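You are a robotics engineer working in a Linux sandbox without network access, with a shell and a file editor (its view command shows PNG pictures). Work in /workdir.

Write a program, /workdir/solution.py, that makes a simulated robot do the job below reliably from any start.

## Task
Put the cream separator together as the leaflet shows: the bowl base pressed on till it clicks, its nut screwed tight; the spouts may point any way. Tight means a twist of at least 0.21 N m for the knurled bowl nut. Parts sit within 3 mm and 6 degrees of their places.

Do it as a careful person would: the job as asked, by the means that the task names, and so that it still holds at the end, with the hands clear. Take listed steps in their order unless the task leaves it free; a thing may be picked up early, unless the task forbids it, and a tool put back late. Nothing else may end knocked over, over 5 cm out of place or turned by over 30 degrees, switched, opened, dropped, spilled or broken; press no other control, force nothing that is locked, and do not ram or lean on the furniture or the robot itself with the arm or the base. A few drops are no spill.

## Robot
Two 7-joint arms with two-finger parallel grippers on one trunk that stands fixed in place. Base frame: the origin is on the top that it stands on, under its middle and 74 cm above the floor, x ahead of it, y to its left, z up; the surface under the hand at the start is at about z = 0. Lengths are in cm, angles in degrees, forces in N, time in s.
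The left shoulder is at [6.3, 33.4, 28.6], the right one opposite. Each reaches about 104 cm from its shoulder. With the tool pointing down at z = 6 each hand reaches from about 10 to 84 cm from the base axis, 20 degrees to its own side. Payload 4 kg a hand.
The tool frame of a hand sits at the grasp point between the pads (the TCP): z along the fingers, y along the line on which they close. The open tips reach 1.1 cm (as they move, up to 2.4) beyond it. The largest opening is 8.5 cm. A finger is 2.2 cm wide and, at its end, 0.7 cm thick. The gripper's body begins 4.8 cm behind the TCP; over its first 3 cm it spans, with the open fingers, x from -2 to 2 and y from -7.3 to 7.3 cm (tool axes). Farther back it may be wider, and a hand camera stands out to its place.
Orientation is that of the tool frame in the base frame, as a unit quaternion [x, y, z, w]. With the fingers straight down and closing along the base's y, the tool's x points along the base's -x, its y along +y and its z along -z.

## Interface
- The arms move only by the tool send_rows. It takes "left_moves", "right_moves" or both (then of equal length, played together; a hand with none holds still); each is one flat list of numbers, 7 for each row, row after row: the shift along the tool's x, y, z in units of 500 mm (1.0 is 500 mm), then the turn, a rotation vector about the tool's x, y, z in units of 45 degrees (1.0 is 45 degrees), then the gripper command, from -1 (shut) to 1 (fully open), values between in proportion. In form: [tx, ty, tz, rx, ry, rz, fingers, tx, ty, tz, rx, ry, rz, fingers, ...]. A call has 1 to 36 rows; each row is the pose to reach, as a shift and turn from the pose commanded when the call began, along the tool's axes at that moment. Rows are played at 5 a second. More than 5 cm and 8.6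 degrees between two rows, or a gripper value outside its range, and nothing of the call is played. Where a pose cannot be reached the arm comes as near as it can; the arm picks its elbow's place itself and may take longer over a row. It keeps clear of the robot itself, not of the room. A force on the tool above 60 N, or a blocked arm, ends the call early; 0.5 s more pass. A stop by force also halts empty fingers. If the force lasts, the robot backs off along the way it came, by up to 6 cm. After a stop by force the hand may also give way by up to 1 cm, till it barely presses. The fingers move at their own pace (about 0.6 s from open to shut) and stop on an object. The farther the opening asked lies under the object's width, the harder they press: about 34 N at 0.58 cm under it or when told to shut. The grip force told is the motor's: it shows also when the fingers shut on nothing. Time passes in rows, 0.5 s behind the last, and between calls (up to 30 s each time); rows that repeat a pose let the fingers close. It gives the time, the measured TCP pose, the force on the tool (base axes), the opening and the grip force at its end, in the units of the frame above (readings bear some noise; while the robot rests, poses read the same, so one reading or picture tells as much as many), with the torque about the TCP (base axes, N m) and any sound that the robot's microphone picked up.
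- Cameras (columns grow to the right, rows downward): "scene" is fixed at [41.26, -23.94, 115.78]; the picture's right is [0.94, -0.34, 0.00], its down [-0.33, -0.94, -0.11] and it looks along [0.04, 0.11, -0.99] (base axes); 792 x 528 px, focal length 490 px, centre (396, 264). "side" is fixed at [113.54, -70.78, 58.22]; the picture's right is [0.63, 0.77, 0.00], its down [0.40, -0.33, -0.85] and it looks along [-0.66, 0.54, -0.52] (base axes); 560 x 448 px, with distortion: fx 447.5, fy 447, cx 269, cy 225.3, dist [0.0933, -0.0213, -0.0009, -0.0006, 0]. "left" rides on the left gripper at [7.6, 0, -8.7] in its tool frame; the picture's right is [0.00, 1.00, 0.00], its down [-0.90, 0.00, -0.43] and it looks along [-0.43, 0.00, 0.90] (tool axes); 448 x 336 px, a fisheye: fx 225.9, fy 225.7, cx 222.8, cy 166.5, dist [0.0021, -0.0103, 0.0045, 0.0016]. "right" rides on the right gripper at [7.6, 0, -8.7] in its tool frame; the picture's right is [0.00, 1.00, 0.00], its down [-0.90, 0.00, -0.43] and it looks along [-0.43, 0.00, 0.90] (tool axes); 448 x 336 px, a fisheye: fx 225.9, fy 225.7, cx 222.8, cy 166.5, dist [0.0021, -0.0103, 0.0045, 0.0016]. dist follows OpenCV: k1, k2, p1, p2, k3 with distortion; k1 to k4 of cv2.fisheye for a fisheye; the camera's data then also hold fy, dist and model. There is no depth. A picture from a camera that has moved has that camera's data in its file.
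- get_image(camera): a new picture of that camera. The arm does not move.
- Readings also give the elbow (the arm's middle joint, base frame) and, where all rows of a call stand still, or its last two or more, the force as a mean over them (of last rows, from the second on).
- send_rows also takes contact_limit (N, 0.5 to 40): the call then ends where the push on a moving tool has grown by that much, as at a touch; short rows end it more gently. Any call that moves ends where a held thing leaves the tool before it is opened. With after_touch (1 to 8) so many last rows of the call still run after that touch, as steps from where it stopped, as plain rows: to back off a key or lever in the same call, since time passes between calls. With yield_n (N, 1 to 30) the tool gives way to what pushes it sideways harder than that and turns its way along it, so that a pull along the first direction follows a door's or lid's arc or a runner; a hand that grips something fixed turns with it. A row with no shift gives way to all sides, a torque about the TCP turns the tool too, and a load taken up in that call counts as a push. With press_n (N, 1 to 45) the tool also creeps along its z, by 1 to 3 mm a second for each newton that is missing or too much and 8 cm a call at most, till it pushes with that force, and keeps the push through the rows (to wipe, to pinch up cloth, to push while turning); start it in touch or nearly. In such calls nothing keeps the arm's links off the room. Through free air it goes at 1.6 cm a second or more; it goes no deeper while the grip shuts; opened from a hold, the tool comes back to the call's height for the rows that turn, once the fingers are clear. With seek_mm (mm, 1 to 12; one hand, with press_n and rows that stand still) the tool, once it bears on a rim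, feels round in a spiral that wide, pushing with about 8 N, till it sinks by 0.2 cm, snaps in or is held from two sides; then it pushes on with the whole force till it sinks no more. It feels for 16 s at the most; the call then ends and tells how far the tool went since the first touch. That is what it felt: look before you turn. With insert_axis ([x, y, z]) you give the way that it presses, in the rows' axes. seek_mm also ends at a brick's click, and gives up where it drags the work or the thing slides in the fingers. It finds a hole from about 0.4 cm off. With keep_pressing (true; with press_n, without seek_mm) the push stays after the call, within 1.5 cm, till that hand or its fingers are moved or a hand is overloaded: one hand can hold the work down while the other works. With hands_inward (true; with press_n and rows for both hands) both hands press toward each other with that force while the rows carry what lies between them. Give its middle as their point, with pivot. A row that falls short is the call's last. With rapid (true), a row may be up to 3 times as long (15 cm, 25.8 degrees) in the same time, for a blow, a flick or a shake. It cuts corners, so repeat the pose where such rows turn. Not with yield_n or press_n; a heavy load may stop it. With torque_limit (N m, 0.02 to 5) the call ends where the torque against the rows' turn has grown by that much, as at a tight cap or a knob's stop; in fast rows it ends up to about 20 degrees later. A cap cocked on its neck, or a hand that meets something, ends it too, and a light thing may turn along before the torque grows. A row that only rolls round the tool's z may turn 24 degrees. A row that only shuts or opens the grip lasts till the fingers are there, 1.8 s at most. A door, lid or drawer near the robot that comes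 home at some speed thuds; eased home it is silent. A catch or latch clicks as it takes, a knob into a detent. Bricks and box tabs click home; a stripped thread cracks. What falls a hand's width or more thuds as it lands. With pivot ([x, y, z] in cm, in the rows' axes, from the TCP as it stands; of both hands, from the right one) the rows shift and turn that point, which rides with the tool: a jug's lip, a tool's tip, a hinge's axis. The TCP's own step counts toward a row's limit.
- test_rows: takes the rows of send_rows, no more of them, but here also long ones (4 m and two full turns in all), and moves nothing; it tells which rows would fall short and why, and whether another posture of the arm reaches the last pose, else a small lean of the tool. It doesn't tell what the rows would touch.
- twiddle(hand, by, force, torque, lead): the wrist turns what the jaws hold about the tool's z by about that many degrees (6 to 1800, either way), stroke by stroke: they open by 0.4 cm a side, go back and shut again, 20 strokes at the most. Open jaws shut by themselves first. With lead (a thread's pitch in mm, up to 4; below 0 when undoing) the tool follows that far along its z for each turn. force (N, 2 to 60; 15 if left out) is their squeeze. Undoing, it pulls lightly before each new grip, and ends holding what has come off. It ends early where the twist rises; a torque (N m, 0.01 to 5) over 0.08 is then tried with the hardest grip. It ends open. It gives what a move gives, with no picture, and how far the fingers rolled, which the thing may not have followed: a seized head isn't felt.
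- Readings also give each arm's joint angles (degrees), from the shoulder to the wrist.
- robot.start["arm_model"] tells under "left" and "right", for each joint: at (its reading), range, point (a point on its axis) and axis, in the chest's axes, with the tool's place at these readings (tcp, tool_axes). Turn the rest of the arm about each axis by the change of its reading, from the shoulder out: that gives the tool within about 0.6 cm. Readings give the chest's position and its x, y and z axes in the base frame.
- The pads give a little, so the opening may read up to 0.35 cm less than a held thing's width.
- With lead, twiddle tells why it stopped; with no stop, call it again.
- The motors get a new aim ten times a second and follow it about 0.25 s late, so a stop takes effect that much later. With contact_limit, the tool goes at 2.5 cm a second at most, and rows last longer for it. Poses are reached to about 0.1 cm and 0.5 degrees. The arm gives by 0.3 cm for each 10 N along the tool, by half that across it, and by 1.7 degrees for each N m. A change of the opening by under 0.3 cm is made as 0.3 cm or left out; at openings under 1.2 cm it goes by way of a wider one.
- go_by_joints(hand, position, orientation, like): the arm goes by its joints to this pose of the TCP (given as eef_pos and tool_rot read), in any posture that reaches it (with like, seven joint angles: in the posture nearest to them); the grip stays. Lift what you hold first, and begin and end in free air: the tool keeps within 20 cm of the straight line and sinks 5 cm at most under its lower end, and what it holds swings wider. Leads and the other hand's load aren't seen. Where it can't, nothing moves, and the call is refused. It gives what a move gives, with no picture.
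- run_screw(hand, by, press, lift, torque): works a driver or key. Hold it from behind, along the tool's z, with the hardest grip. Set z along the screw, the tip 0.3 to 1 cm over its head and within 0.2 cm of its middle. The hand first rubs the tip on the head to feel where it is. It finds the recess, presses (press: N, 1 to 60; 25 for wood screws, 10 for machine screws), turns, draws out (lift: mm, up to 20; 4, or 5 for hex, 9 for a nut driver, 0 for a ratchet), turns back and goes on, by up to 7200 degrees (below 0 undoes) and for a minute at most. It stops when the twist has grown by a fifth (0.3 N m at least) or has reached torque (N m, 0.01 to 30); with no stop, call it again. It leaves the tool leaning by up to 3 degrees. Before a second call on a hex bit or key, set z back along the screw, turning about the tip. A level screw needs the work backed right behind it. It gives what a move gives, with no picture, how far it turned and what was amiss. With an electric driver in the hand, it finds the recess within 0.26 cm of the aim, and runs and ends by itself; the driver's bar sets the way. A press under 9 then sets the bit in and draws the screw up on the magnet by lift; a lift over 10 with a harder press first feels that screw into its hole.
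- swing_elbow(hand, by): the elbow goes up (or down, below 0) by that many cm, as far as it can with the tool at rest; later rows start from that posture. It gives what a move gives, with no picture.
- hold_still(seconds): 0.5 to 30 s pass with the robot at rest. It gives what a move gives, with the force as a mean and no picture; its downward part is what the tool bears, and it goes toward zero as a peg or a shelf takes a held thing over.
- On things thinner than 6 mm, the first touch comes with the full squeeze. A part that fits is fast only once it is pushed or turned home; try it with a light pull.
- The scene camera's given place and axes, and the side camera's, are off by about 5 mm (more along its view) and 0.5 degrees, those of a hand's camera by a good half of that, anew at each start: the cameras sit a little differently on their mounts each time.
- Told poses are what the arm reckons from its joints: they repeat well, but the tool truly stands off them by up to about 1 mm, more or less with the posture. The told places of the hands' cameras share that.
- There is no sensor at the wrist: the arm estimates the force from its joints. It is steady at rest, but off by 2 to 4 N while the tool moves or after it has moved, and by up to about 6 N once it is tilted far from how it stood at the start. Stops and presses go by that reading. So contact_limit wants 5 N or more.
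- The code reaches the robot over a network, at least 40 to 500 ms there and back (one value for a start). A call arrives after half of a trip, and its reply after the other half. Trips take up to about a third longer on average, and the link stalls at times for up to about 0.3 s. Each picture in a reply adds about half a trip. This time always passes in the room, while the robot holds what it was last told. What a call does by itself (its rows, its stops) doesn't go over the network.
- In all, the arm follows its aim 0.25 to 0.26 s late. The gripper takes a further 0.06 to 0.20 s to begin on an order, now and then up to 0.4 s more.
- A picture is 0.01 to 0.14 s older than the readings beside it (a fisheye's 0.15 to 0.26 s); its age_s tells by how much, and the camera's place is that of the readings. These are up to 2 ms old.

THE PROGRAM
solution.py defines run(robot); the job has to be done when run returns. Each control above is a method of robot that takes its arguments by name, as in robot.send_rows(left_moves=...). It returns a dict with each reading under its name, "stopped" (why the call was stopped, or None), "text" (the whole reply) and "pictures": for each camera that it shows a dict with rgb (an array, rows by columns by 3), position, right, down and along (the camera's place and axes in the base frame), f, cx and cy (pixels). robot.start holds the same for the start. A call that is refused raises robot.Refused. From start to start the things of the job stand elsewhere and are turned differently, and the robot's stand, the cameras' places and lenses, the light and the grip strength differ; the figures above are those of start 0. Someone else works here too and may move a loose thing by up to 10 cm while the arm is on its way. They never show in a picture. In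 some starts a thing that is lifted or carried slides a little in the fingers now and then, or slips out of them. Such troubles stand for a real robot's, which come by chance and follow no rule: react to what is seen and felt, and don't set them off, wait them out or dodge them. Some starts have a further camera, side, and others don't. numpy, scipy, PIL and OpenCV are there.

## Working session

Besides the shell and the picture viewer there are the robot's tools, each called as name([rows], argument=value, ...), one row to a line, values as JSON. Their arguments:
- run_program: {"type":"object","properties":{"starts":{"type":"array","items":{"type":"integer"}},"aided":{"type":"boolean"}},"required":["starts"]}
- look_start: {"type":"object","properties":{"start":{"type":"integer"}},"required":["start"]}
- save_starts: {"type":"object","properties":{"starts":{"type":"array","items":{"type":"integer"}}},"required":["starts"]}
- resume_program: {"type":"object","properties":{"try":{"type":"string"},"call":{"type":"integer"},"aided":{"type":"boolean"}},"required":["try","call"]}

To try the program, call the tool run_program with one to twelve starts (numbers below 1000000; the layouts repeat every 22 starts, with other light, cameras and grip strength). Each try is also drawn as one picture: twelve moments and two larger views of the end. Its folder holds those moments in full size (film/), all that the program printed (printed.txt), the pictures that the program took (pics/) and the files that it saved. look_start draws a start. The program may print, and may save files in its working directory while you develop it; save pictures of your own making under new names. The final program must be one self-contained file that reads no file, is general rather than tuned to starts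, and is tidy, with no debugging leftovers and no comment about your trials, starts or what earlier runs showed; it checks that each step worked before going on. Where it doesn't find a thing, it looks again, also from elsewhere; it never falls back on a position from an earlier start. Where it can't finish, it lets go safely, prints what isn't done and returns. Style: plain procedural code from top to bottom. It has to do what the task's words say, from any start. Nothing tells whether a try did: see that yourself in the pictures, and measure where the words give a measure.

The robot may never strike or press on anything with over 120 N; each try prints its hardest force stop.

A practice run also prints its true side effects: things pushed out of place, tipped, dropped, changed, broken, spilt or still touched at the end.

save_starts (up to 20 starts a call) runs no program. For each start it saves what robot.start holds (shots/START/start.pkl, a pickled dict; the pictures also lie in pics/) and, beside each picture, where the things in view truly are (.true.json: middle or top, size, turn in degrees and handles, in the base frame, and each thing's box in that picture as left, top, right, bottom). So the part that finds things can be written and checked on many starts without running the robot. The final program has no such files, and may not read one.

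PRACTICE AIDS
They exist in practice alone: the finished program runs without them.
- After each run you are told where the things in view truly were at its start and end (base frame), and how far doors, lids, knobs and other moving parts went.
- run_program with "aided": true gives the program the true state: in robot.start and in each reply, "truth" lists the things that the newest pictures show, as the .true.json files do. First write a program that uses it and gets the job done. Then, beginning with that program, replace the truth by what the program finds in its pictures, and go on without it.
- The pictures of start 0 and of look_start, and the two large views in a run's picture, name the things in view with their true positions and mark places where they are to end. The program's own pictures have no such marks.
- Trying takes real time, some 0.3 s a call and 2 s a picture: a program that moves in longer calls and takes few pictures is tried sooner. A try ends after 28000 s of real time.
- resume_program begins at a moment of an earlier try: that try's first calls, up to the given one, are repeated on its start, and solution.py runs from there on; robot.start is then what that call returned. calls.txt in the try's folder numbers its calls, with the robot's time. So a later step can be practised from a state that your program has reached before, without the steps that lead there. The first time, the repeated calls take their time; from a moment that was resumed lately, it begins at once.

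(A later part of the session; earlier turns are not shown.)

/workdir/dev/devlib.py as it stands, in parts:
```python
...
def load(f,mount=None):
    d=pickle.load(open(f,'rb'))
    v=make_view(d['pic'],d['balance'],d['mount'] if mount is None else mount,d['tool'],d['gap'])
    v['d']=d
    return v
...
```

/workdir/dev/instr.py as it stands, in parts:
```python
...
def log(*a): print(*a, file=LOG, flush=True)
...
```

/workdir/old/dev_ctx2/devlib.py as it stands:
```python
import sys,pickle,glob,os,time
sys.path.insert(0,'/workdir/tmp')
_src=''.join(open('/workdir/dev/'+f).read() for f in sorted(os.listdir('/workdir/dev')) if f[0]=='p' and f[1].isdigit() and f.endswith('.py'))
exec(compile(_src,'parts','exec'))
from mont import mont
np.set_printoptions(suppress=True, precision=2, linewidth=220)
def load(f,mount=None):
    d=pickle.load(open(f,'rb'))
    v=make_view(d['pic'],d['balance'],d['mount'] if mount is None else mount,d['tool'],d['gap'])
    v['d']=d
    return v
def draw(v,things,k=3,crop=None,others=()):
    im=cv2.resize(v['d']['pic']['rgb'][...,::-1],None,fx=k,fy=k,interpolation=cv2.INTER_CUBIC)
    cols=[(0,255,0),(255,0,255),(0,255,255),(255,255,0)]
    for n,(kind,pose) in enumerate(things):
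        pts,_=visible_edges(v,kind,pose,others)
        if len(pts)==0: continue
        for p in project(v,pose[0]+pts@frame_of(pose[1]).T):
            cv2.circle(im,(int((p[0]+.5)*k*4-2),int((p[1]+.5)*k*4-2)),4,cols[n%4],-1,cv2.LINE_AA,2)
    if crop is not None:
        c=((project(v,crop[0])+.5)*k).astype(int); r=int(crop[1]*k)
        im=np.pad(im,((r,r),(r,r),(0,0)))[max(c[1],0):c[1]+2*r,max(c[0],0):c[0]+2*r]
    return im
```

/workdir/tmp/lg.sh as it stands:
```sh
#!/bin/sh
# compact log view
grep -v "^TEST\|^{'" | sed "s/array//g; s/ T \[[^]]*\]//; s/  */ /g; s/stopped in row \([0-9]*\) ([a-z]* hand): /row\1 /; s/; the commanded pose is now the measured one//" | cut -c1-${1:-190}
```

```bash
cd /workdir; grep -v "^  #" runs/018_start17/log.txt | grep -v "true in tool\|^steady\|^spot\|^hold\|^plan disc [a-z]* \[.*\] [45]" | sed -n '/== fit disc 0/,$p' | tmp/lg.sh 150 | head -120; grep -n "stops so far" runs/018_start17/log.txt | tmp/lg.sh 300 | head -3
```

```text
== fit disc 0
plan disc right [-43.98 0. 0. ] 5.6
plan disc right [-43.78 0. 0. ] 5.6
gripped disc [ 54.29 -45.35 2.62] [ 54.26 -45.36 2.62] [0. 0. 1.] 0.84 gap 5.45
FORCED DROP disc row 6
seated disc 1 [-0.05 -0. 0.35] tilt 0.9 match 0.14
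seated disc 3 [0.01 0.1 0.37] tilt 1.4 match 0.16
== fit disc 1
likeliest disc [(([ 42.54, -31.96, 5.4 ]), ([-0.18, 0.26, 0.95]), 0.68), (([ 38.82, -30.13, 18.11]), ([ 0.59, -0.01, -0.81]), 0.49), (([ 21.69, -44.79
plan disc right [-39.52 8. 0. ] -0.2
fallen (([ 42.54, -31.97, 5.4 ]), ([-0.19, 0.26, 0.95])) 0.5372708736551456
plan disc right [-39.77 8. 0. ] -0.3
fallen (([ 42.5 , -32.01, 5.42]), ([-0.17, 0.29, 0.94])) 0.5678902714828767
 SHORT right [ 42.3 -31. 10.9 -39.77 8. -6.7 ]
touched [-0.18 0.83 5.69 -0.17 0.43 -0.02]
 SHORT right [ 42.3 -31. 10.9 -39.77 8. -6.7 ]
== fit disc 2
 SHORT right [ 31.5 -32.46 20. 2.35 0. 0. ]
likeliest disc [(([ 23.77, -43.38, 2.85]), ([-0.18, -0.84, 0.51]), 0.69), (([ 21.31, -47.2 , 0.09]), ([0.1 , 0.04, 0.99]), 0.48), (([ 22.51, -47.01, 0
likeliest disc [(([ 39.49, -31.37, 5.57]), ([0.28, 0.2 , 0.94]), 0.72), (([ 41.79, -29.04, 16.11]), ([-0.93, -0.01, -0.36]), 0.5), (([ 43.01, -28.68, 
plan disc right [20.77 -8. 0. ] -0.1
fallen (([ 39.5 , -31.36, 5.57]), ([0.27, 0.2 , 0.94])) 0.0
== fit disc 3
likeliest disc [(([ 43.38, -31.93, 5.85]), ([-0.75, 0.37, 0.55]), 0.53), (([ 38.81, -29.59, 18.53]), ([ 0.66, -0.6 , -0.46]), 0.4), (([ 22.59, -47.46,
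plan disc right [-26.67 26. 0. ] -2.7
fallen (([ 43.42, -31.87, 5.9 ]), ([-0.75, 0.35, 0.56])) 0.378968917548028
plan disc right [-25.11 -32. 0. ] passing -2.7
fallen (([ 43.44, -31.86, 5.93]), ([-0.76, 0.35, 0.55])) 0.0
== fit disc 4
likeliest disc [(([ 42.83, -32.22, 4.93]), ([-0.31, 0.41, 0.86]), 0.72), (([ 39.01, -29.61, 14.12]), ([ 0.67, -0.4 , -0.62]), 0.42), (([ 41.28, -31.45
plan disc right [-53.25 14. 0. ] -1.1
fallen (([ 42.93, -32.41, 4.66]), ([-0.38, 0.48, 0.79])) 0.0
== fit disc 5
likeliest disc [(([ 42.65, -32.32, 4.97]), ([-0.25, 0.43, 0.87]), 0.75), (([ 40.54, -31.85, 17.29]), ([-0.09, 0.76, 0.65]), 0.42), (([ 38.63, -31.35, 
plan disc right [-59.75 14. 0. ] -1.0
fallen (([ 42.72, -32.58, 4.68]), ([-0.33, 0.52, 0.79])) 0.0
== fit disc 6
likeliest disc [(([ 20.26, -45.25, 2.38]), ([ 0.14, 0.88, -0.46]), 0.59), (([ 42.5 , -31.81, 6.12]), ([0.02, 0.1 , 0.99]), 0.55), (([ 38.75, -29.87, 1
likeliest disc [(([ 39.99, -31.82, 7.16]), ([-0.4 , -0.5 , -0.77]), 0.75), (([ 42.71, -30.77, 15.04]), ([-0.39, -0.87, -0.3 ]), 0.59), (([ 41.94, -32.
plan disc right [ 51.59 -14. 0. ] passing -0.7
fallen (([ 40.04, -31.79, 7.11]), ([-0.39, -0.5 , -0.78])) 0.21034275434592312
== fit disc 7
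likeliest disc [(([ 42.77, -31.84, 5.44]), ([-0.43, 0.11, 0.9 ]), 0.62), (([ 20.01, -44.67, 3.51]), ([ 0.3 , -0.91, 0.27]), 0.42), (([ 39.8 , -31.3 , 
plan disc right [-14.62 14. 0. ] -0.4
fallen (([ 42.62, -32.08, 5.06]), ([-0.38, 0.09, 0.92])) 0.0
LOST disc
== fit disc 0
plan disc right [-40.71 0. 0. ] 5.5
plan disc right [-40.45 0. 0. ] 5.8
gripped disc [ 46.7 -52.87 2.62] [ 46.64 -52.87 2.62] [0. 0. 1.] 0.86 gap 5.52
FORCED DROP disc row 7
seated disc 1 [-0.06 0.01 0.3 ] tilt 1.2 match 0.16
seated disc 3 [0.02 0.07 0.43] tilt 1.6 match 0.20
== fit disc 1
likeliest disc [(([ 40.57, -48.88, 1.97]), ([-0.01, -0.06, -1. ]), 0.77), (([ 40.62, -48.95, 1.5 ]), ([-0.03, 0.04, 1. ]), 0.58), (([ 40.61, -48.91, 1
likeliest disc [(([ 40.64, -48.93, 1.95]), ([-0.03, 0.01, -1. ]), 0.79), (([ 40.57, -48.91, 1.82]), ([-0.1 , 0.04, 0.99]), 0.63), (([ 40.68, -48.93, 1
plan disc right [-9.02 0. 0. ] passing 4.8
fallen (([ 40.65, -48.94, 1.98]), ([-0.04, 0. , -1. ])) 0.8532676987172922
plan disc right [-9.02 0. 0. ] passing 4.7
fallen (([ 40.65, -48.92, 2. ]), ([-0.04, 0. , -1. ])) 0.8487371215918899
gripped disc [ 40.65 -48.92 2. ] [ 40.63 -48.97 1.94] [-0.07 -0.01 -1. ] 0.83 gap 5.59
hand over 45 [45.97 -1.01 42.03 -5.4 44.84 94.77] [ 45.78 1.13 42.14 19.23 -43.25 -76.26] (([-0.04, 0. , 1.33]), ([ 0.24, 0. , -0.97]))
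down disc 0 False (([ 41.1 , -29.97, 11.25]), ([-0.01, 0. , 1. ])) rest 11.3
seated disc 1 [-0.04 -0.05 0.19] tilt 0.7 match 0.85
== fit disc 0
plan disc right [-52.09 0. 0. ] 5.2
plan disc right [-51.85 0. 0. ] 5.6
gripped disc [ 54.27 -52.86 2.62] [ 54.25 -52.87 2.62] [0. 0. 1.] 0.91 gap 5.57
FORCED DROP disc row 1
== fit disc 1
likeliest disc [(([ 54.53, -53.26, 3.09]), ([ 0.39, -0.51, 0.76]), 0.79), (([ 50.89, -47.16, 11.13]), ([0., 0., 1.]), 0.0), (([ 64.85, -41.88, 13.32])
likeliest disc [(([ 54.51, -53.26, 2.99]), ([ 0.4 , -0.52, 0.75]), 0.81), (([ 55.25, -53.78, 2.38]), ([-0.02, -0.21, 0.98]), 0.45), (([ 54.31, -52.87,
plan disc right [-52.84 -20. 0. ] 3.1
fallen (([ 54.52, -53.25, 3.04]), ([ 0.39, -0.53, 0.75])) 0.7440154275482816
plan disc right [-53.09 -20. 0. ] 3.1
fallen (([ 54.51, -53.26, 3.05]), ([ 0.4 , -0.53, 0.75])) 0.7432597647843167
gripped disc [ 54.51 -53.26 3.05] [ 54.42 -53.23 3.05] [ 0.4 -0.52 0.75] 0.82 gap 5.59
down disc 0 False (([ 40.97, -30.12, 11.3 ]), ([-0., -0., 1.])) rest 11.3
seated disc 1 [0.01 0.05 0.1 ] tilt 0.3 match 0.88
== fit disc 0
plan disc right [-48.75 0. 0. ] 5.5
plan disc right [-48.48 0. 0. ] 5.5
gripped disc [ 46.67 -60.37 2.62] [ 46.65 -60.37 2.62] [0. 0. 1.] 0.88 gap 5.47
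FORCED DROP disc row 2
== fit disc 1
likeliest disc [(([ 34.55, -52.22, 0.03]), ([-0.02, -0. , 1. ]), 0.78), (([ 34.55, -52.22, 0.03]), ([-0.02, -0. , 1. ]), 0.78), (([ 34.55, -52.22, 0.0
likeliest disc [(([ 34.51, -52.28, -0.09]), ([-0.01, 0. , 1. ]), 0.79), (([ 34.51, -52.28, -0.09]), ([-0.01, 0. , 1. ]), 0.79), (([ 34.51, -52.28, -0.
plan disc right [-33.4 0. 0. ] 5.9
plan disc right [-33.41 0. 0. ] 5.9
touched [0. 0. 0.6 0. 0. 0. ]
gripped disc [ 34.48 -52.28 0. ] [ 34.41 -52.33 0. ] [0. 0. 1.] 0.87 gap 5.59
down disc 0 False (([ 40.93, -30.12, 11.29]), ([-0., 0., 1.])) rest 11.3
seated disc 1 [0.02 0.03 0.04] tilt 0.6 match 0.83
== fit disc 0
plan disc right [-44.36 0. 0. ] 5.8
plan disc right [-44.1 0. 0. ] 5.8
gripped disc [ 54.26 -60.35 2.62] [ 54.26 -60.38 2.62] [0. 0. 1.] 0.86 gap 5.45
FORCED DROP disc row 4
== fit disc 1
likeliest disc [(([ 54.27, -45.47, 3.03]), ([-0.05, -0.72, 0.69]), 0.76), (([ 54.11, -46.15, -0.19]), ([ 0.07, -0.04, 1. ]), 0.39), (([ 54.27, -47.05,
likeliest disc [(([ 54.25, -45.49, 3.05]), ([-0.04, -0.69, 0.72]), 0.78), (([ 53.98, -46.82, 2.43]), ([0.12, 0.07, 0.99]), 0.34), (([ 46.87, -43.57, 1
plan disc right [71.8 20. 0. ] -0.7
fallen (([ 54.24, -45.52, 3.06]), ([-0.04, -0.69, 0.73])) 0.8610299437262535
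plan disc right [71.77 20. 0. ] -0.6
fallen (([ 54.24, -45.52, 3.07]), ([-0.04, -0.69, 0.73])) 0.8359394892724729
gripped disc [ 54.24 -45.52 3.07] [ 54.25 -45.58 3.05] [-0.05 -0.67 0.74] 0.88 gap 5.57
down disc 0 False (([ 40.99, -30.09, 11.36]), ([ 0., -0., 1.])) rest 11.3
seated disc 1 [-0.01 -0. -0.08] tilt 0.3 match 0.81
== fit disc 0
plan disc right [-40.45 0. 0. ] 5.9
plan disc right [-40.24 0. 0. ] 5.9
gripped disc [ 46.68 -67.84 2.62] [ 46.69 -67.85 2.62] [0. 0. 1.] 0.88 gap 5.52
FORCED DROP disc row 5
== fit disc 1
likeliest disc [(([ 36.23, -64.09, 0.01]), ([-0.01, -0.02, 1. ]), 0.84), (([ 36.23, -64.09, 0.01]), ([-0.01, -0.02, 1. ]), 0.84), (([ 36.23, -64.09, 0
likeliest disc [(([ 36.27, -64.14, -0.06]), ([-0.01, 0.01, 1. ]), 0.76), (([ 36.27, -64.14, -0.06]), ([-0.01, 0.01, 1. ]), 0.76), (([ 36.27, -64.14, -
plan disc right [-15.38 0. 0. ] 5.6
plan disc right [-15.39 0. 0. ] 5.6
touched [0. 0. 0.6 0. 0. 0. ]
gripped disc [ 36.25 -64.11 0. ] [ 36.18 -64.19 0. ] [0. 0. 1.] 0.9 gap 5.47
120: #116 t=258.7 r [ 42.17 -31.05 12.32 -39.57 7.27 -4.95] F [0.9, 0.9, 0.3] gap 6.83 0.0 J [-10 25 -27 119 30 42 -77] ['stops so far: 1, the hardest at 60 N', 'row3 the force on the tool passed its limit at 60 N (the readings are from after the stop)']
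122: #118 t=260.2 r [ 42.25 -31.13 12.32 -39.62 8.6 -5.57] F [-10.6, -2.8, 34.8] gap 6.83 0.0 J [ -8 25 -26 119 32 43 -80] ['stops so far: 1, the hardest at 60 N']
124: #119 t=261.4 r [ 42.31 -30.98 12.32 -39.5 8.42 -5.77] F [1.8, 2.4, 0.8] gap 6.83 0.0 J [ -8 25 -25 118 31 43 -79] ['stops so far: 1, the hardest at 60 N', 'row2 touch']
```

```bash
cd /workdir; grep -v "^  #" runs/018_start20/log.txt | grep -v "true in tool\|^steady\|^spot\|^hold\|disc 0\|^seated disc\|^gripped disc\|^plan disc" | sed -n '/== fit base 0/,$p' | tmp/lg.sh 150 | head -120; grep -n "stops so far" runs/018_start20/log.txt | tmp/lg.sh 300 | head -3
```

```text
== fit base 0
plan base right [-18.14 0. 0. ] 5.9
plan base right [-18.25 0. 0. ] 5.9
plan base right [-14.74 0. 0. ] 5.8
plan base right [-13.09 0. 0. ] 5.3
gripped base [ 27.97 -38.68 0. ] [ 27.96 -38.69 0. ] [0. 0. 1.] 0.88 gap 1.34
FORCED DROP base row 5
== fit base 1
likeliest base [(([ 30.75, -37.17, 0.03]), ([ 0.01, -0. , 1. ]), 0.76), (([ 30.74, -37.18, 0.02]), ([ 0.01, -0. , 1. ]), 0.76), (([ 30.67, -37.24, -0.
likeliest base [(([ 30.8 , -37.26, 0.07]), ([-0.01, 0.01, 1. ]), 0.83), (([ 30.8 , -37.26, 0.07]), ([-0.01, 0.01, 1. ]), 0.83), (([ 30.8 , -37.26, 0.0
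plan base right [-8.51 0. 0. ] 5.9
plan base right [-8.38 0. 0. ] 5.9
gripped base [ 30.8 -37.21 0. ] [ 30.77 -37.23 0. ] [0. 0. 1.] 0.89 gap 1.41
down base 0 False (([ 40.95, -30.05, 6.63]), ([-0., 0., 1.])) rest 6.65
 SHORT right [ 40.97 -30.06 16.81 5.56 0.11 0.01]
seated base 1 [-0.01 0.06 0.04] tilt 0.8 match 0.81
== fit distributor 0
plan distributor right [-32.96 0. 0. ] 5.9
plan distributor right [-32.63 0. 0. ] 5.9
gripped distributor [ 35.76 -52.76 0. ] [ 35.77 -52.82 0. ] [0. 0. 1.] 0.68 gap 1.95
FORCED DROP distributor row 3
== fit distributor 1
likeliest distributor [(([ 37.16, -44.94, -0.03]), ([ 0., -0., 1.]), 0.72), (([ 37.16, -44.94, -0.03]), ([ 0., -0., 1.]), 0.72), (([ 37.16, -44.94, -0
plan distributor right [-20.03 0. 0. ] 5.9
plan distributor right [-19.98 0. 0. ] 5.9
gripped distributor [ 37.2 -44.93 0. ] [ 37.24 -44.99 0. ] [0. 0. 1.] 0.67 gap 1.95
down distributor 0 False (([ 41.03, -30.09, 7.71]), ([-0., 0., 1.])) rest 7.7
seated distributor 1 [ 0.02 -0.01 0.11] tilt 0.8 match 0.60
plan necked disc right [-45.47 0. 0. ] 5.9
plan necked disc right [-45.65 0. 0. ] 5.9
gripped necked disc [ 26.44 -54.55 0. ] [ 26.38 -54.59 0. ] [0. 0. 1.] 0.63 gap 2.59
FORCED DROP necked disc row 3
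== fit necked disc 1
likeliest necked disc [(([ 29.03, -49.37, -0.13]), ([ 0., -0., 1.]), 0.75), (([ 29.03, -49.37, -0.13]), ([ 0., -0., 1.]), 0.75), (([ 29.03, -49.37, -0
likeliest necked disc [(([ 29.11, -49.37, -0.1 ]), ([-0., 0., 1.]), 0.75), (([ 29.11, -49.37, -0.1 ]), ([-0., 0., 1.]), 0.75), (([ 29.11, -49.37, -0.1
plan necked disc right [-34.24 0. 0. ] 5.9
plan necked disc right [-34.25 0. 0. ] 5.9
gripped necked disc [ 29.13 -49.37 0. ] [ 29.11 -49.38 0. ] [0. 0. 1.] 0.65 gap 2.59
seated necked disc 1 [ 0.08 0.01 -0.01] tilt 0.4 match 0.66
== fit hood 0
plan hood right [-58.75 0. 0. ] 5.9
plan hood right [-58.62 0. 0. ] 5.9
gripped hood [ 30.2 -73.48 0. ] [ 30.15 -73.5 0. ] [0. 0. 1.] 0.87 gap 3.55
FORCED DROP hood row 4
== fit hood 1
likeliest hood [(([ 33.34, -61.19, -0. ]), ([-0.01, -0. , 1. ]), 0.76), (([ 33.34, -61.19, -0. ]), ([-0.01, -0. , 1. ]), 0.76), (([ 33.34, -61.19, -0.
likeliest hood [(([ 33.34, -61.21, -0.05]), ([-0., -0., 1.]), 0.68), (([ 33.34, -61.21, -0.05]), ([-0., -0., 1.]), 0.68), (([ 33.34, -61.21, -0.05]), 
plan hood right [-45.19 0. 0. ] 5.9
plan hood right [-45.22 0. 0. ] 5.9
gripped hood [ 33.26 -61.2 0. ] [ 33.27 -61.27 0. ] [0. 0. 1.] 0.89 gap 3.52
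down hood 0 False (([ 40.92, -30.1 , 7.69]), ([0., 0., 1.])) rest 7.7
seated hood 1 [-0.13 -0.03 -0.02] tilt 0.6 match 0.85
== fit nut 0
plan nut right [-0.02 0. 0. ] 5.9
plan nut right [0.19 0. 0. ] 5.9
gripped nut [ 58.44 -33.36 0. ] [ 58.43 -33.41 0. ] [0. 0. 1.] 0.85 gap 2.82
FORCED DROP nut row 8
== fit nut 1
likeliest nut [(([ 46.34, -47.48, 0.05]), ([-0.05, 0.05, 1. ]), 0.08), (([ 42.19, -28.58, 16.7 ]), ([0.6 , 0.16, 0.78]), 0.08), (([ 42.25, -29.01, 16.
likeliest nut [(([ 62.16, -36.95, -0.27]), ([ 0.13, -0.02, 0.99]), 0.84), (([ 62.16, -36.95, -0.27]), ([ 0.13, -0.02, 0.99]), 0.84), (([ 40.95, -30.1 
 SHORT right [ 44.83 -57.9 39. -32. 0. 0. ]
likeliest nut [(([ 62.49, -36.81, -0. ]), ([-0.09, 0.01, 1. ]), 0.83), (([ 62.52, -36.82, 0.01]), ([-0.11, 0.02, 0.99]), 0.83), (([ 62.52, -36.83, 0.0
plan nut right [-3.33 0. 0. ] 5.2
fallen (([ 62.46, -36.82, 0.07]), ([-0.05, 0.02, 1. ])) 0.8436976461071913
plan nut right [-3.34 0. 0. ] 5.6
fallen (([ 62.34, -36.8 , 0.04]), ([ 0.03, -0.01, 1. ])) 0.8423214636010931
gripped nut [ 62.34 -36.8 0.04] [ 62.39 -36.85 0.13] [ 0.03 -0.01 1. ] 0.85 gap 2.82
down nut 0 False (([ 40.94, -30.01, 16.85]), ([-0., -0., 1.])) rest 16.7
tighten the twist at the wrist rose to the torque asked for 2209.0 1.351882126017518 1.2272222222222222 1.2600000000000016
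seated nut 1 [-0.01 -0.02 -0.05] tilt 0.7 match 0.74
== fit skim spout 0
plan skim spout right [19.79 0. 1. ] 5.9
plan skim spout right [20. 0. 1.] 5.9
gripped skim spout [ 54.53 -15.76 0. ] [ 54.45 -15.73 0. ] [0. 0. 1.] 0.79 gap 0.45
FORCED DROP skim spout row 1
== fit skim spout 1
likeliest skim spout [(([ 53.12, -13.76, 0.08]), ([ 0. , -0.01, 1. ]), 0.82), (([ 53.12, -13.76, 0.08]), ([ 0. , -0.01, 1. ]), 0.82), (([ 53.12, -13.7
plan skim spout right [22.68 0. 1. ] 5.8
plan skim spout right [22.62 0. 1. ] 5.8
gripped skim spout [ 53.01 -13.83 0. ] [ 52.94 -13.82 0. ] [0. 0. 1.] 0.77 gap 0.51
seated skim spout 1 [-0.06 0.03 0.03] tilt 1.5 match 0.08
seated skim spout 3 [-0.04 0.02 -1.45] tilt 0.8 match 0.07
== fit skim spout 2
likeliest skim spout [(([ 39.41, -29.18, 11.77]), ([ 0.19, -0.05, -0.98]), 0.17), (([ 40.4 , -30.11, 15.36]), ([ 0.17, -0.03, -0.98]), 0.15), (([ 38.6
likeliest skim spout [(([ 39.77, -30.93, 13.16]), ([ 0.11, 0.23, -0.97]), 0.22), (([ 39.84, -31.74, 8.77]), ([ 0.02, 0.22, -0.97]), 0.18), (([ 41.45, 
likeliest skim spout [(([ 40.81, -31.76, 13.4 ]), ([ 0.12, 0.3 , -0.95]), 0.18), (([ 40.82, -31.74, 13.41]), ([ 0.12, 0.3 , -0.95]), 0.18), (([ 41.89,
likeliest skim spout [(([ 39.72, -27.93, 13.2 ]), ([ 0.24, -0.36, -0.9 ]), 0.16), (([ 41.72, -30.83, 10.65]), ([-0.23, -0.28, -0.93]), 0.15), (([ 43.3
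LOST skim spout
END nut 12 cpu 746 rss 470
```

```bash
cd /workdir; sed -n '/== fit skim spout 1/,/== fit skim spout 2/p' runs/018_start20/log.txt | tmp/lg.sh 220; python3 - <<'E'
import pickle,glob
for f in sorted(glob.glob('runs/018_start20/v*skim*.pkl')):
    d=pickle.load(open(f,'rb'))
    t={x['name']:(x['centre'],x['tilt']) for x in d['truth']}
    print(f.split('/')[-1], t.get('skim milk spout'))
E
```

```text
== fit skim spout 1
 #449 t=848.0 r [ 42.21 -21.45 20.03 18.06 -0.19 0.26] F [0.1, -1.8, 0.0] gap 8.48 0.1 J [ 34 17 21 108 -8 56 9] 
 #451 t=849.9 r [ 51.33 -11. 21.35 18.64 -0.08 0.24] F [0.1, -2.4, -1.3] gap 8.48 0.1 J [ 38 31 20 83 -12 68 2] 
 #453 t=851.6 r [ 55.77 -24.26 21.34 18.53 -0.08 0.24] F [-0.9, -0.7, 0.4] gap 8.48 0.1 J [ 22 32 20 83 -12 68 18] 
likeliest skim spout [(([ 53.12, -13.76, 0.08]), ([ 0. , -0.01, 1. ]), 0.82), (([ 53.12, -13.76, 0.08]), ([ 0. , -0.01, 1. ]), 0.82), (([ 53.12, -13.76, 0.08]), ([ 0. , -0.01, 1. ]), 0.82)]
plan skim spout right [22.68 0. 1. ] 5.8
 #455 t=855.9 r [51.03 -8.79 14.37 22.49 -0.22 0.04] F [0.9, -1.5, 0.9] gap 1.98 0.1 J [ 39 37 17 87 -12 58 4] 
spot skim spout [ 53.12 -13.76 0. ] [(([ 53.05, -13.84, 0. ]), 0.81)]
spot cream spout [47.95 9.74 0. ] [(([48.77, 9.88, 0. ]), 0.59), (([49.26, 9.91, 0. ]), 0.8), (([50.37, 13.45, 0. ]), 0.2)]
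plan skim spout right [22.62 0. 1. ] 5.8
 #457 t=858.7 r [50.93 -8.86 10.64 22.49 -0.22 0.04] F [-0.1, -2.2, -0.1] gap 1.98 0.1 J [ 39 40 18 90 -14 53 6] 
spot skim spout [ 53.05 -13.84 0. ] [(([ 53.01, -13.83, 0. ]), 0.81)]
 #459 t=859.8 r [50.94 -8.8 10.61 22.49 -0.11 0.02] F [0.2, -2.3, 1.1] gap 1.98 0.0 J [ 39 40 18 90 -14 53 6] 
 #460 t=861.5 r [50.97 -8.8 9.04 22.49 -0.11 0.02] F [0.0, -0.7, 1.0] gap 1.98 0.0 J [ 39 41 17 91 -15 50 6] 
 #461 t=863.7 r [50.94 -8.78 7.77 22.49 -0.11 0.02] F [0.5, -2.3, 0.3] gap 1.98 0.1 J [ 38 42 17 91 -15 49 7] 
 #462 t=864.9 r [50.94 -8.78 7.75 22.6 -0.22 0.04] F [0.7, -1.9, 0.5] gap 0.51 37.6 J [ 38 42 17 91 -15 49 7] 
 true in tool skim milk spout [-2.05 7.72 4.05] tilt 0 [52.0, -16.7, 3.7]
gripped skim spout [ 53.01 -13.83 0. ] [ 52.94 -13.82 0. ] [0. 0. 1.] 0.77 gap 0.51
 #464 t=866.4 r [50.98 -8.78 10.27 22.49 -0.09 0.13] F [-0.3, -2.0, -2.8] gap 0.48 37.3 J [ 38 40 17 90 -14 52 6] 
 #465 t=869.2 r [ 41.45 -24.7 27.51 -4.7 0.22 0.24] F [0.9, -1.3, 0.2] gap 0.0 31.8 J [ 36 10 27 103 -5 68 -12] ['row12 the held thing left the tool']
 #466 t=870.4 r [ 41.45 -24.69 27.52 -4.59 0.22 0.24] F [0.7, -1.5, 0.0] gap 1.28 0.1 J [ 36 10 27 103 -5 68 -12] ['heard: thud, thud']
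 #467 t=871.3 r [ 41.44 -24.73 30.49 -4.59 0.22 0.24] F [-0.3, -2.0, -0.8] gap 1.28 0.0 J [ 36 8 27 99 -4 74 -13] 
 #468 t=872.1 r [ 41.45 -24.74 30.46 -4.7 0.22 0.24] F [-0.7, -1.5, -1.0] gap 1.28 0.0 J [ 36 8 27 99 -4 74 -13] 
seated skim spout 1 [-0.06 0.03 0.03] tilt 1.5 match 0.08
 #470 t=874.8 r [ 29.98 -31.21 24.74 5.73 0.11 -0.12] F [-0.2, -2.2, -0.4] gap 8.51 0.2 J [ 33 -6 26 124 3 62 -3] 
 #472 t=876.5 r [ 41.35 -23.08 24.7 5.73 -0.01 -0.11] F [-0.6, -1.2, -1.8] gap 8.51 0.0 J [ 37 12 27 106 -6 64 -3] 
 #474 t=878.3 r [ 42.55 -36.92 24.68 5.73 0.11 -0.01] F [0.1, -1.6, -1.1] gap 8.51 0.1 J [ 20 12 32 106 -7 64 20] 
seated skim spout 3 [-0.04 0.02 -1.45] tilt 0.8 match 0.07
== fit skim spout 2
v438_right_skimspout.pkl ([54.3, -18.8, 3.7], 0)
v440_right_skimspout.pkl ([54.3, -18.8, 3.7], 0)
v445_right_skimspout.pkl ([54.2, -18.7, 3.7], 0)
v450_right_skimspout.pkl ([52.1, -16.7, 3.7], 0)
v452_right_skimspout.pkl ([52.1, -16.7, 3.7], 0)
v454_right_skimspout.pkl ([52.1, -16.7, 3.7], 0)
v456_right_skimspout.pkl ([52.1, -16.7, 3.7], 0)
v458_right_skimspout.pkl ([52.1, -16.7, 3.7], 0)
v463_right_skimspout.pkl ([52.0, -16.7, 3.7], 0)
v469_right_skimspout.pkl ([45.3, -30.8, -70.3], 180)
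v471_right_skimspout.pkl ([45.3, -30.8, -70.3], 180)
v473_right_skimspout.pkl ([45.3, -30.8, -70.3], 180)
v475_right_skimspout.pkl ([45.3, -30.8, -70.3], 180)
v477_right_skimspout.pkl ([45.3, -30.8, -70.3], 180)
v479_right_skimspout.pkl ([45.3, -30.8, -70.3], 180)
v481_right_skimspout.pkl ([45.3, -30.8, -70.3], 180)
v483_right_skimspout.pkl ([45.3, -30.8, -70.3], 180)
v485_right_skimspout.pkl ([45.3, -30.8, -70.3], 180)
v487_right_skimspout.pkl ([45.3, -30.8, -70.3], 180)
v489_right_skimspout.pkl ([45.3, -30.8, -70.3], 180)
v491_right_skimspout.pkl ([45.3, -30.8, -70.3], 180)
v493_right_skimspout.pkl ([45.3, -30.8, -70.3], 180)
v495_right_skimspout.pkl ([45.3, -30.8, -70.3], 180)
v497_right_skimspout.pkl ([45.3, -30.8, -70.3], 180)
v499_right_skimspout.pkl ([45.3, -30.8, -70.3], 180)
```

View /workdir/runs/018_start20/film.png

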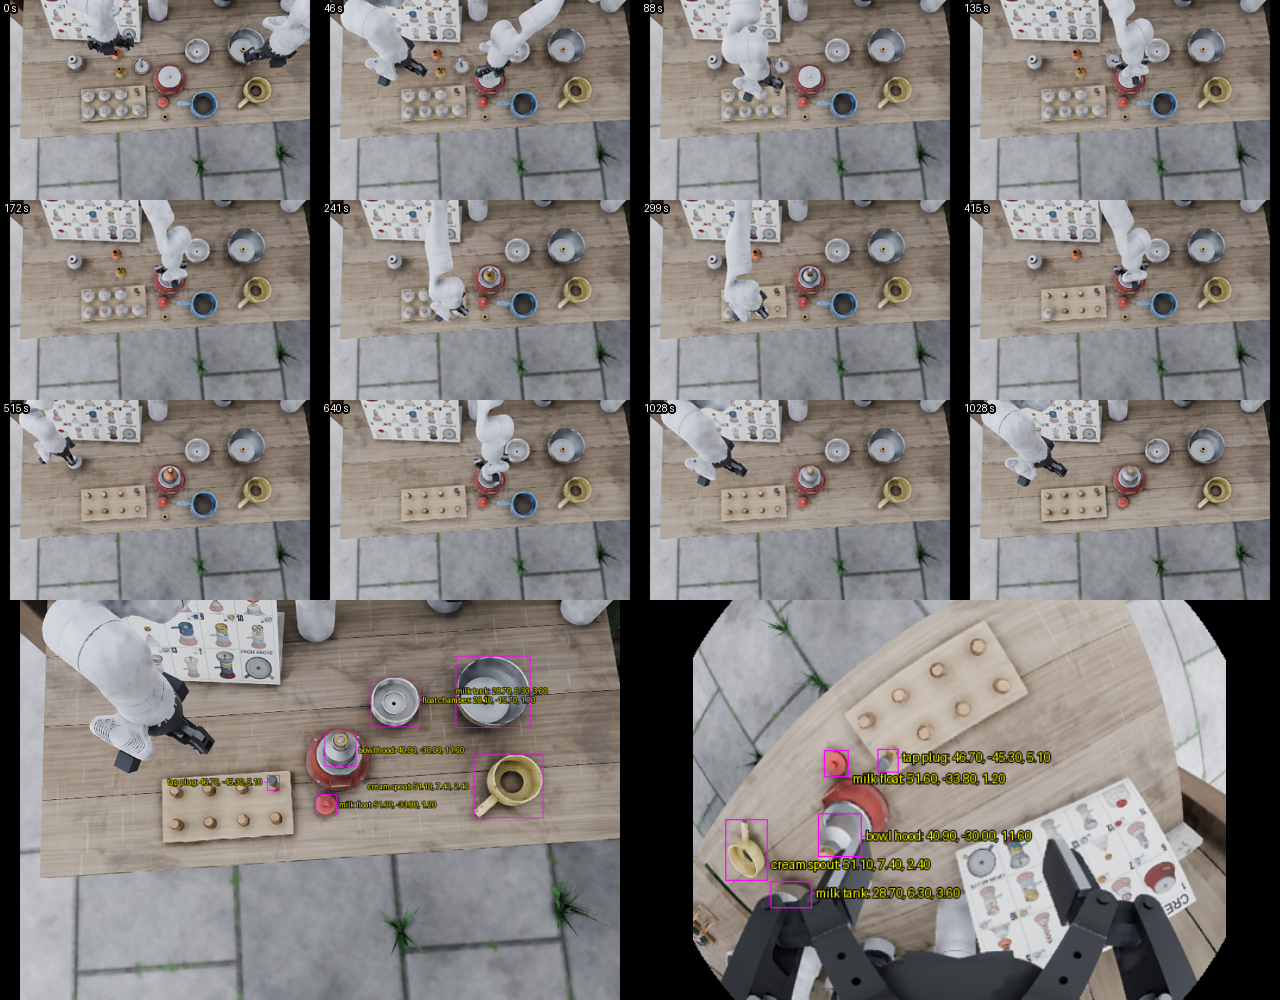

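```bash
cd /workdir; cat > tmp/t12.py <<'E'
import re,glob,sys,collections,numpy as np
np.set_printoptions(suppress=True,precision=2,linewidth=200)
S=collections.defaultdict(list); D=collections.defaultdict(list)
for pre in sys.argv[1:]:
  for f in glob.glob('runs/%s*/log.txt'%pre):
    for l in open(f):
        m=re.match(r'seated (.*) (\d) \[(.*)\] tilt (\S+) match (\S+)',l)
        if m and float(m[5])>.45:
            v=np.array(m[3].split(),float); S[m[1]].append([np.hypot(*v[:2]),v[2],float(m[4]),float(m[5])])
        m=re.match(r'down (.*) (\d) (\w+) \(array\(\[(.*?)\]\).* rest (\S+)',l)
        if m: D[m[1]].append(float(m[4].split(',')[2])-float(m[5]))
for k,v in S.items():
    v=np.array(v); d=np.sort(D[k])
    print('%-14s n=%3d off max'%(k,len(v)),np.sort(v[:,0])[-2:],'dz',np.sort(v[:,1])[[0,1,-2,-1]],'tilt',np.sort(v[:,2])[-2:],'match',np.sort(v[:,3])[:2],'| down',d[[0,1,-2,-1]])
E
python3 tmp/t12.py 016 017 018
```

```text
base           n= 19 off max [0.07 0.09] dz [-0.01 -0.    0.14  0.14] tilt [1.4 1.5] match [0.78 0.78] | down [-0.06 -0.04  0.02  0.47]
distributor    n= 19 off max [0.08 0.09] dz [-0.13 -0.12  0.09  0.11] tilt [1. 1.] match [0.54 0.56] | down [0.   0.   0.03 0.04]
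disc           n=136 off max [0.13 0.14] dz [-0.63 -0.57  1.87  1.91] tilt [1.2 1.5] match [0.52 0.54] | down [-0.11 -0.1   0.25  0.28]
necked disc    n= 16 off max [0.09 0.1 ] dz [-0.1  -0.09  0.08  0.1 ] tilt [1.  1.5] match [0.55 0.61] | down [-0.05 -0.04  0.02  0.49]
hood           n= 16 off max [0.14 0.17] dz [-0.12 -0.08 -0.01 -0.01] tilt [1.7 1.7] match [0.76 0.77] | down [-0.01 -0.01  0.04  0.04]
nut            n= 29 off max [0.11 0.15] dz [-1.31 -1.23 -0.02  0.11] tilt [0.9 1.1] match [0.47 0.47] | down [-0.01 -0.01  0.51  0.53]
skim spout     n=  6 off max [0.16 0.16] dz [0.05 0.06 0.11 0.13] tilt [0.3 0.3] match [0.84 0.85] | down [-0.01 -0.01  0.01  0.01]
cream spout    n=  6 off max [0.11 0.13] dz [-0.    0.01  0.03  0.04] tilt [0.2 0.5] match [0.77 0.82] | down [-0.06 -0.04  0.    0.02]
float chamber  n=  6 off max [0.1  0.14] dz [-0.05 -0.05  0.01  0.02] tilt [0.6 0.7] match [0.81 0.82] | down [-0.05 -0.03  0.02  0.28]
float          n=  6 off max [0.05 0.05] dz [-0.13 -0.13 -0.05 -0.03] tilt [1. 1.] match [0.74 0.79] | down [-0.08 -0.02  0.    0.01]
tank           n=  6 off max [0.1  0.14] dz [0.02 0.03 0.09 0.11] tilt [0.9 1.1] match [0.7  0.71] | down [-0.01  0.    0.02  0.03]
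tap plug       n=  6 off max [0.06 0.11] dz [-0.17 -0.08  0.06  0.42] tilt [0.4 0.5] match [0.5  0.68] | down [-0.03  0.    0.16  0.36]
```

```bash
cd /workdir; cat tmp/t11.py; ls runs | tr '\n' ' '; du -sh runs; df -h . | tail -1
```

```text
exec(open('/workdir/dev/devlib.py').read())
# re-evaluate seated checks
L=[]
def log(*a): L.append(' '.join(map(str,a)))
import re
stats={}
for r in sorted(glob.glob('/workdir/runs/'+(sys.argv[1] if len(sys.argv)>1 else '017')+'*')):
    lines=open(r+'/log.txt').read().split('\n'); n=0
    for l in lines:
        if l.startswith('  #'): n=int(l.split()[0][1:])
        m=re.match(r'seated (.*) 1 \[',l)
        if m:
            kind=m.group(1); f=glob.glob(r+'/v%03d_*'%(n+1))[0]; v=load(f); d=v['d']
            job=dict(stack=d['stack'],centre=d['centre'],hand=f.split('_')[-2])
            ok=seated(job,[v],kind); nums=[float(x) for x in re.findall(r'-?\d+\.\d*',L[-1])]
            stats.setdefault(kind,[]).append(nums)
            if not ok: print(f,L[-1])
for k,v in stats.items():
    v=np.array(v); print(k,len(v),'median',np.median(v,0),'max',np.abs(v).max(0),'min match',v[:,-1].min())
003_start3 004_start3 005_start3 006_start1 006_start3 007_start3 008_start3 009_start3 010_start3 011_start3 012_start0 012_start2 012_start4 013_start1 013_start11 013_start12 013_start15 013_start2 013_start5 014_start10 014_start13 014_start21 014_start25 014_start4 014_start6 014_start7 014_start9 015_start6 015_start7 016_start0 017_start0 017_start1 017_start10 017_start11 017_start2 017_start3 017_start4 017_start5 017_start8 017_start9 018_start12 018_start13 018_start14 018_start15 018_start16 018_start17 018_start18 018_start19 018_start20 018_start21 3.4G	runs
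/dev/vda        252G  5.0G   77G   7% /
```

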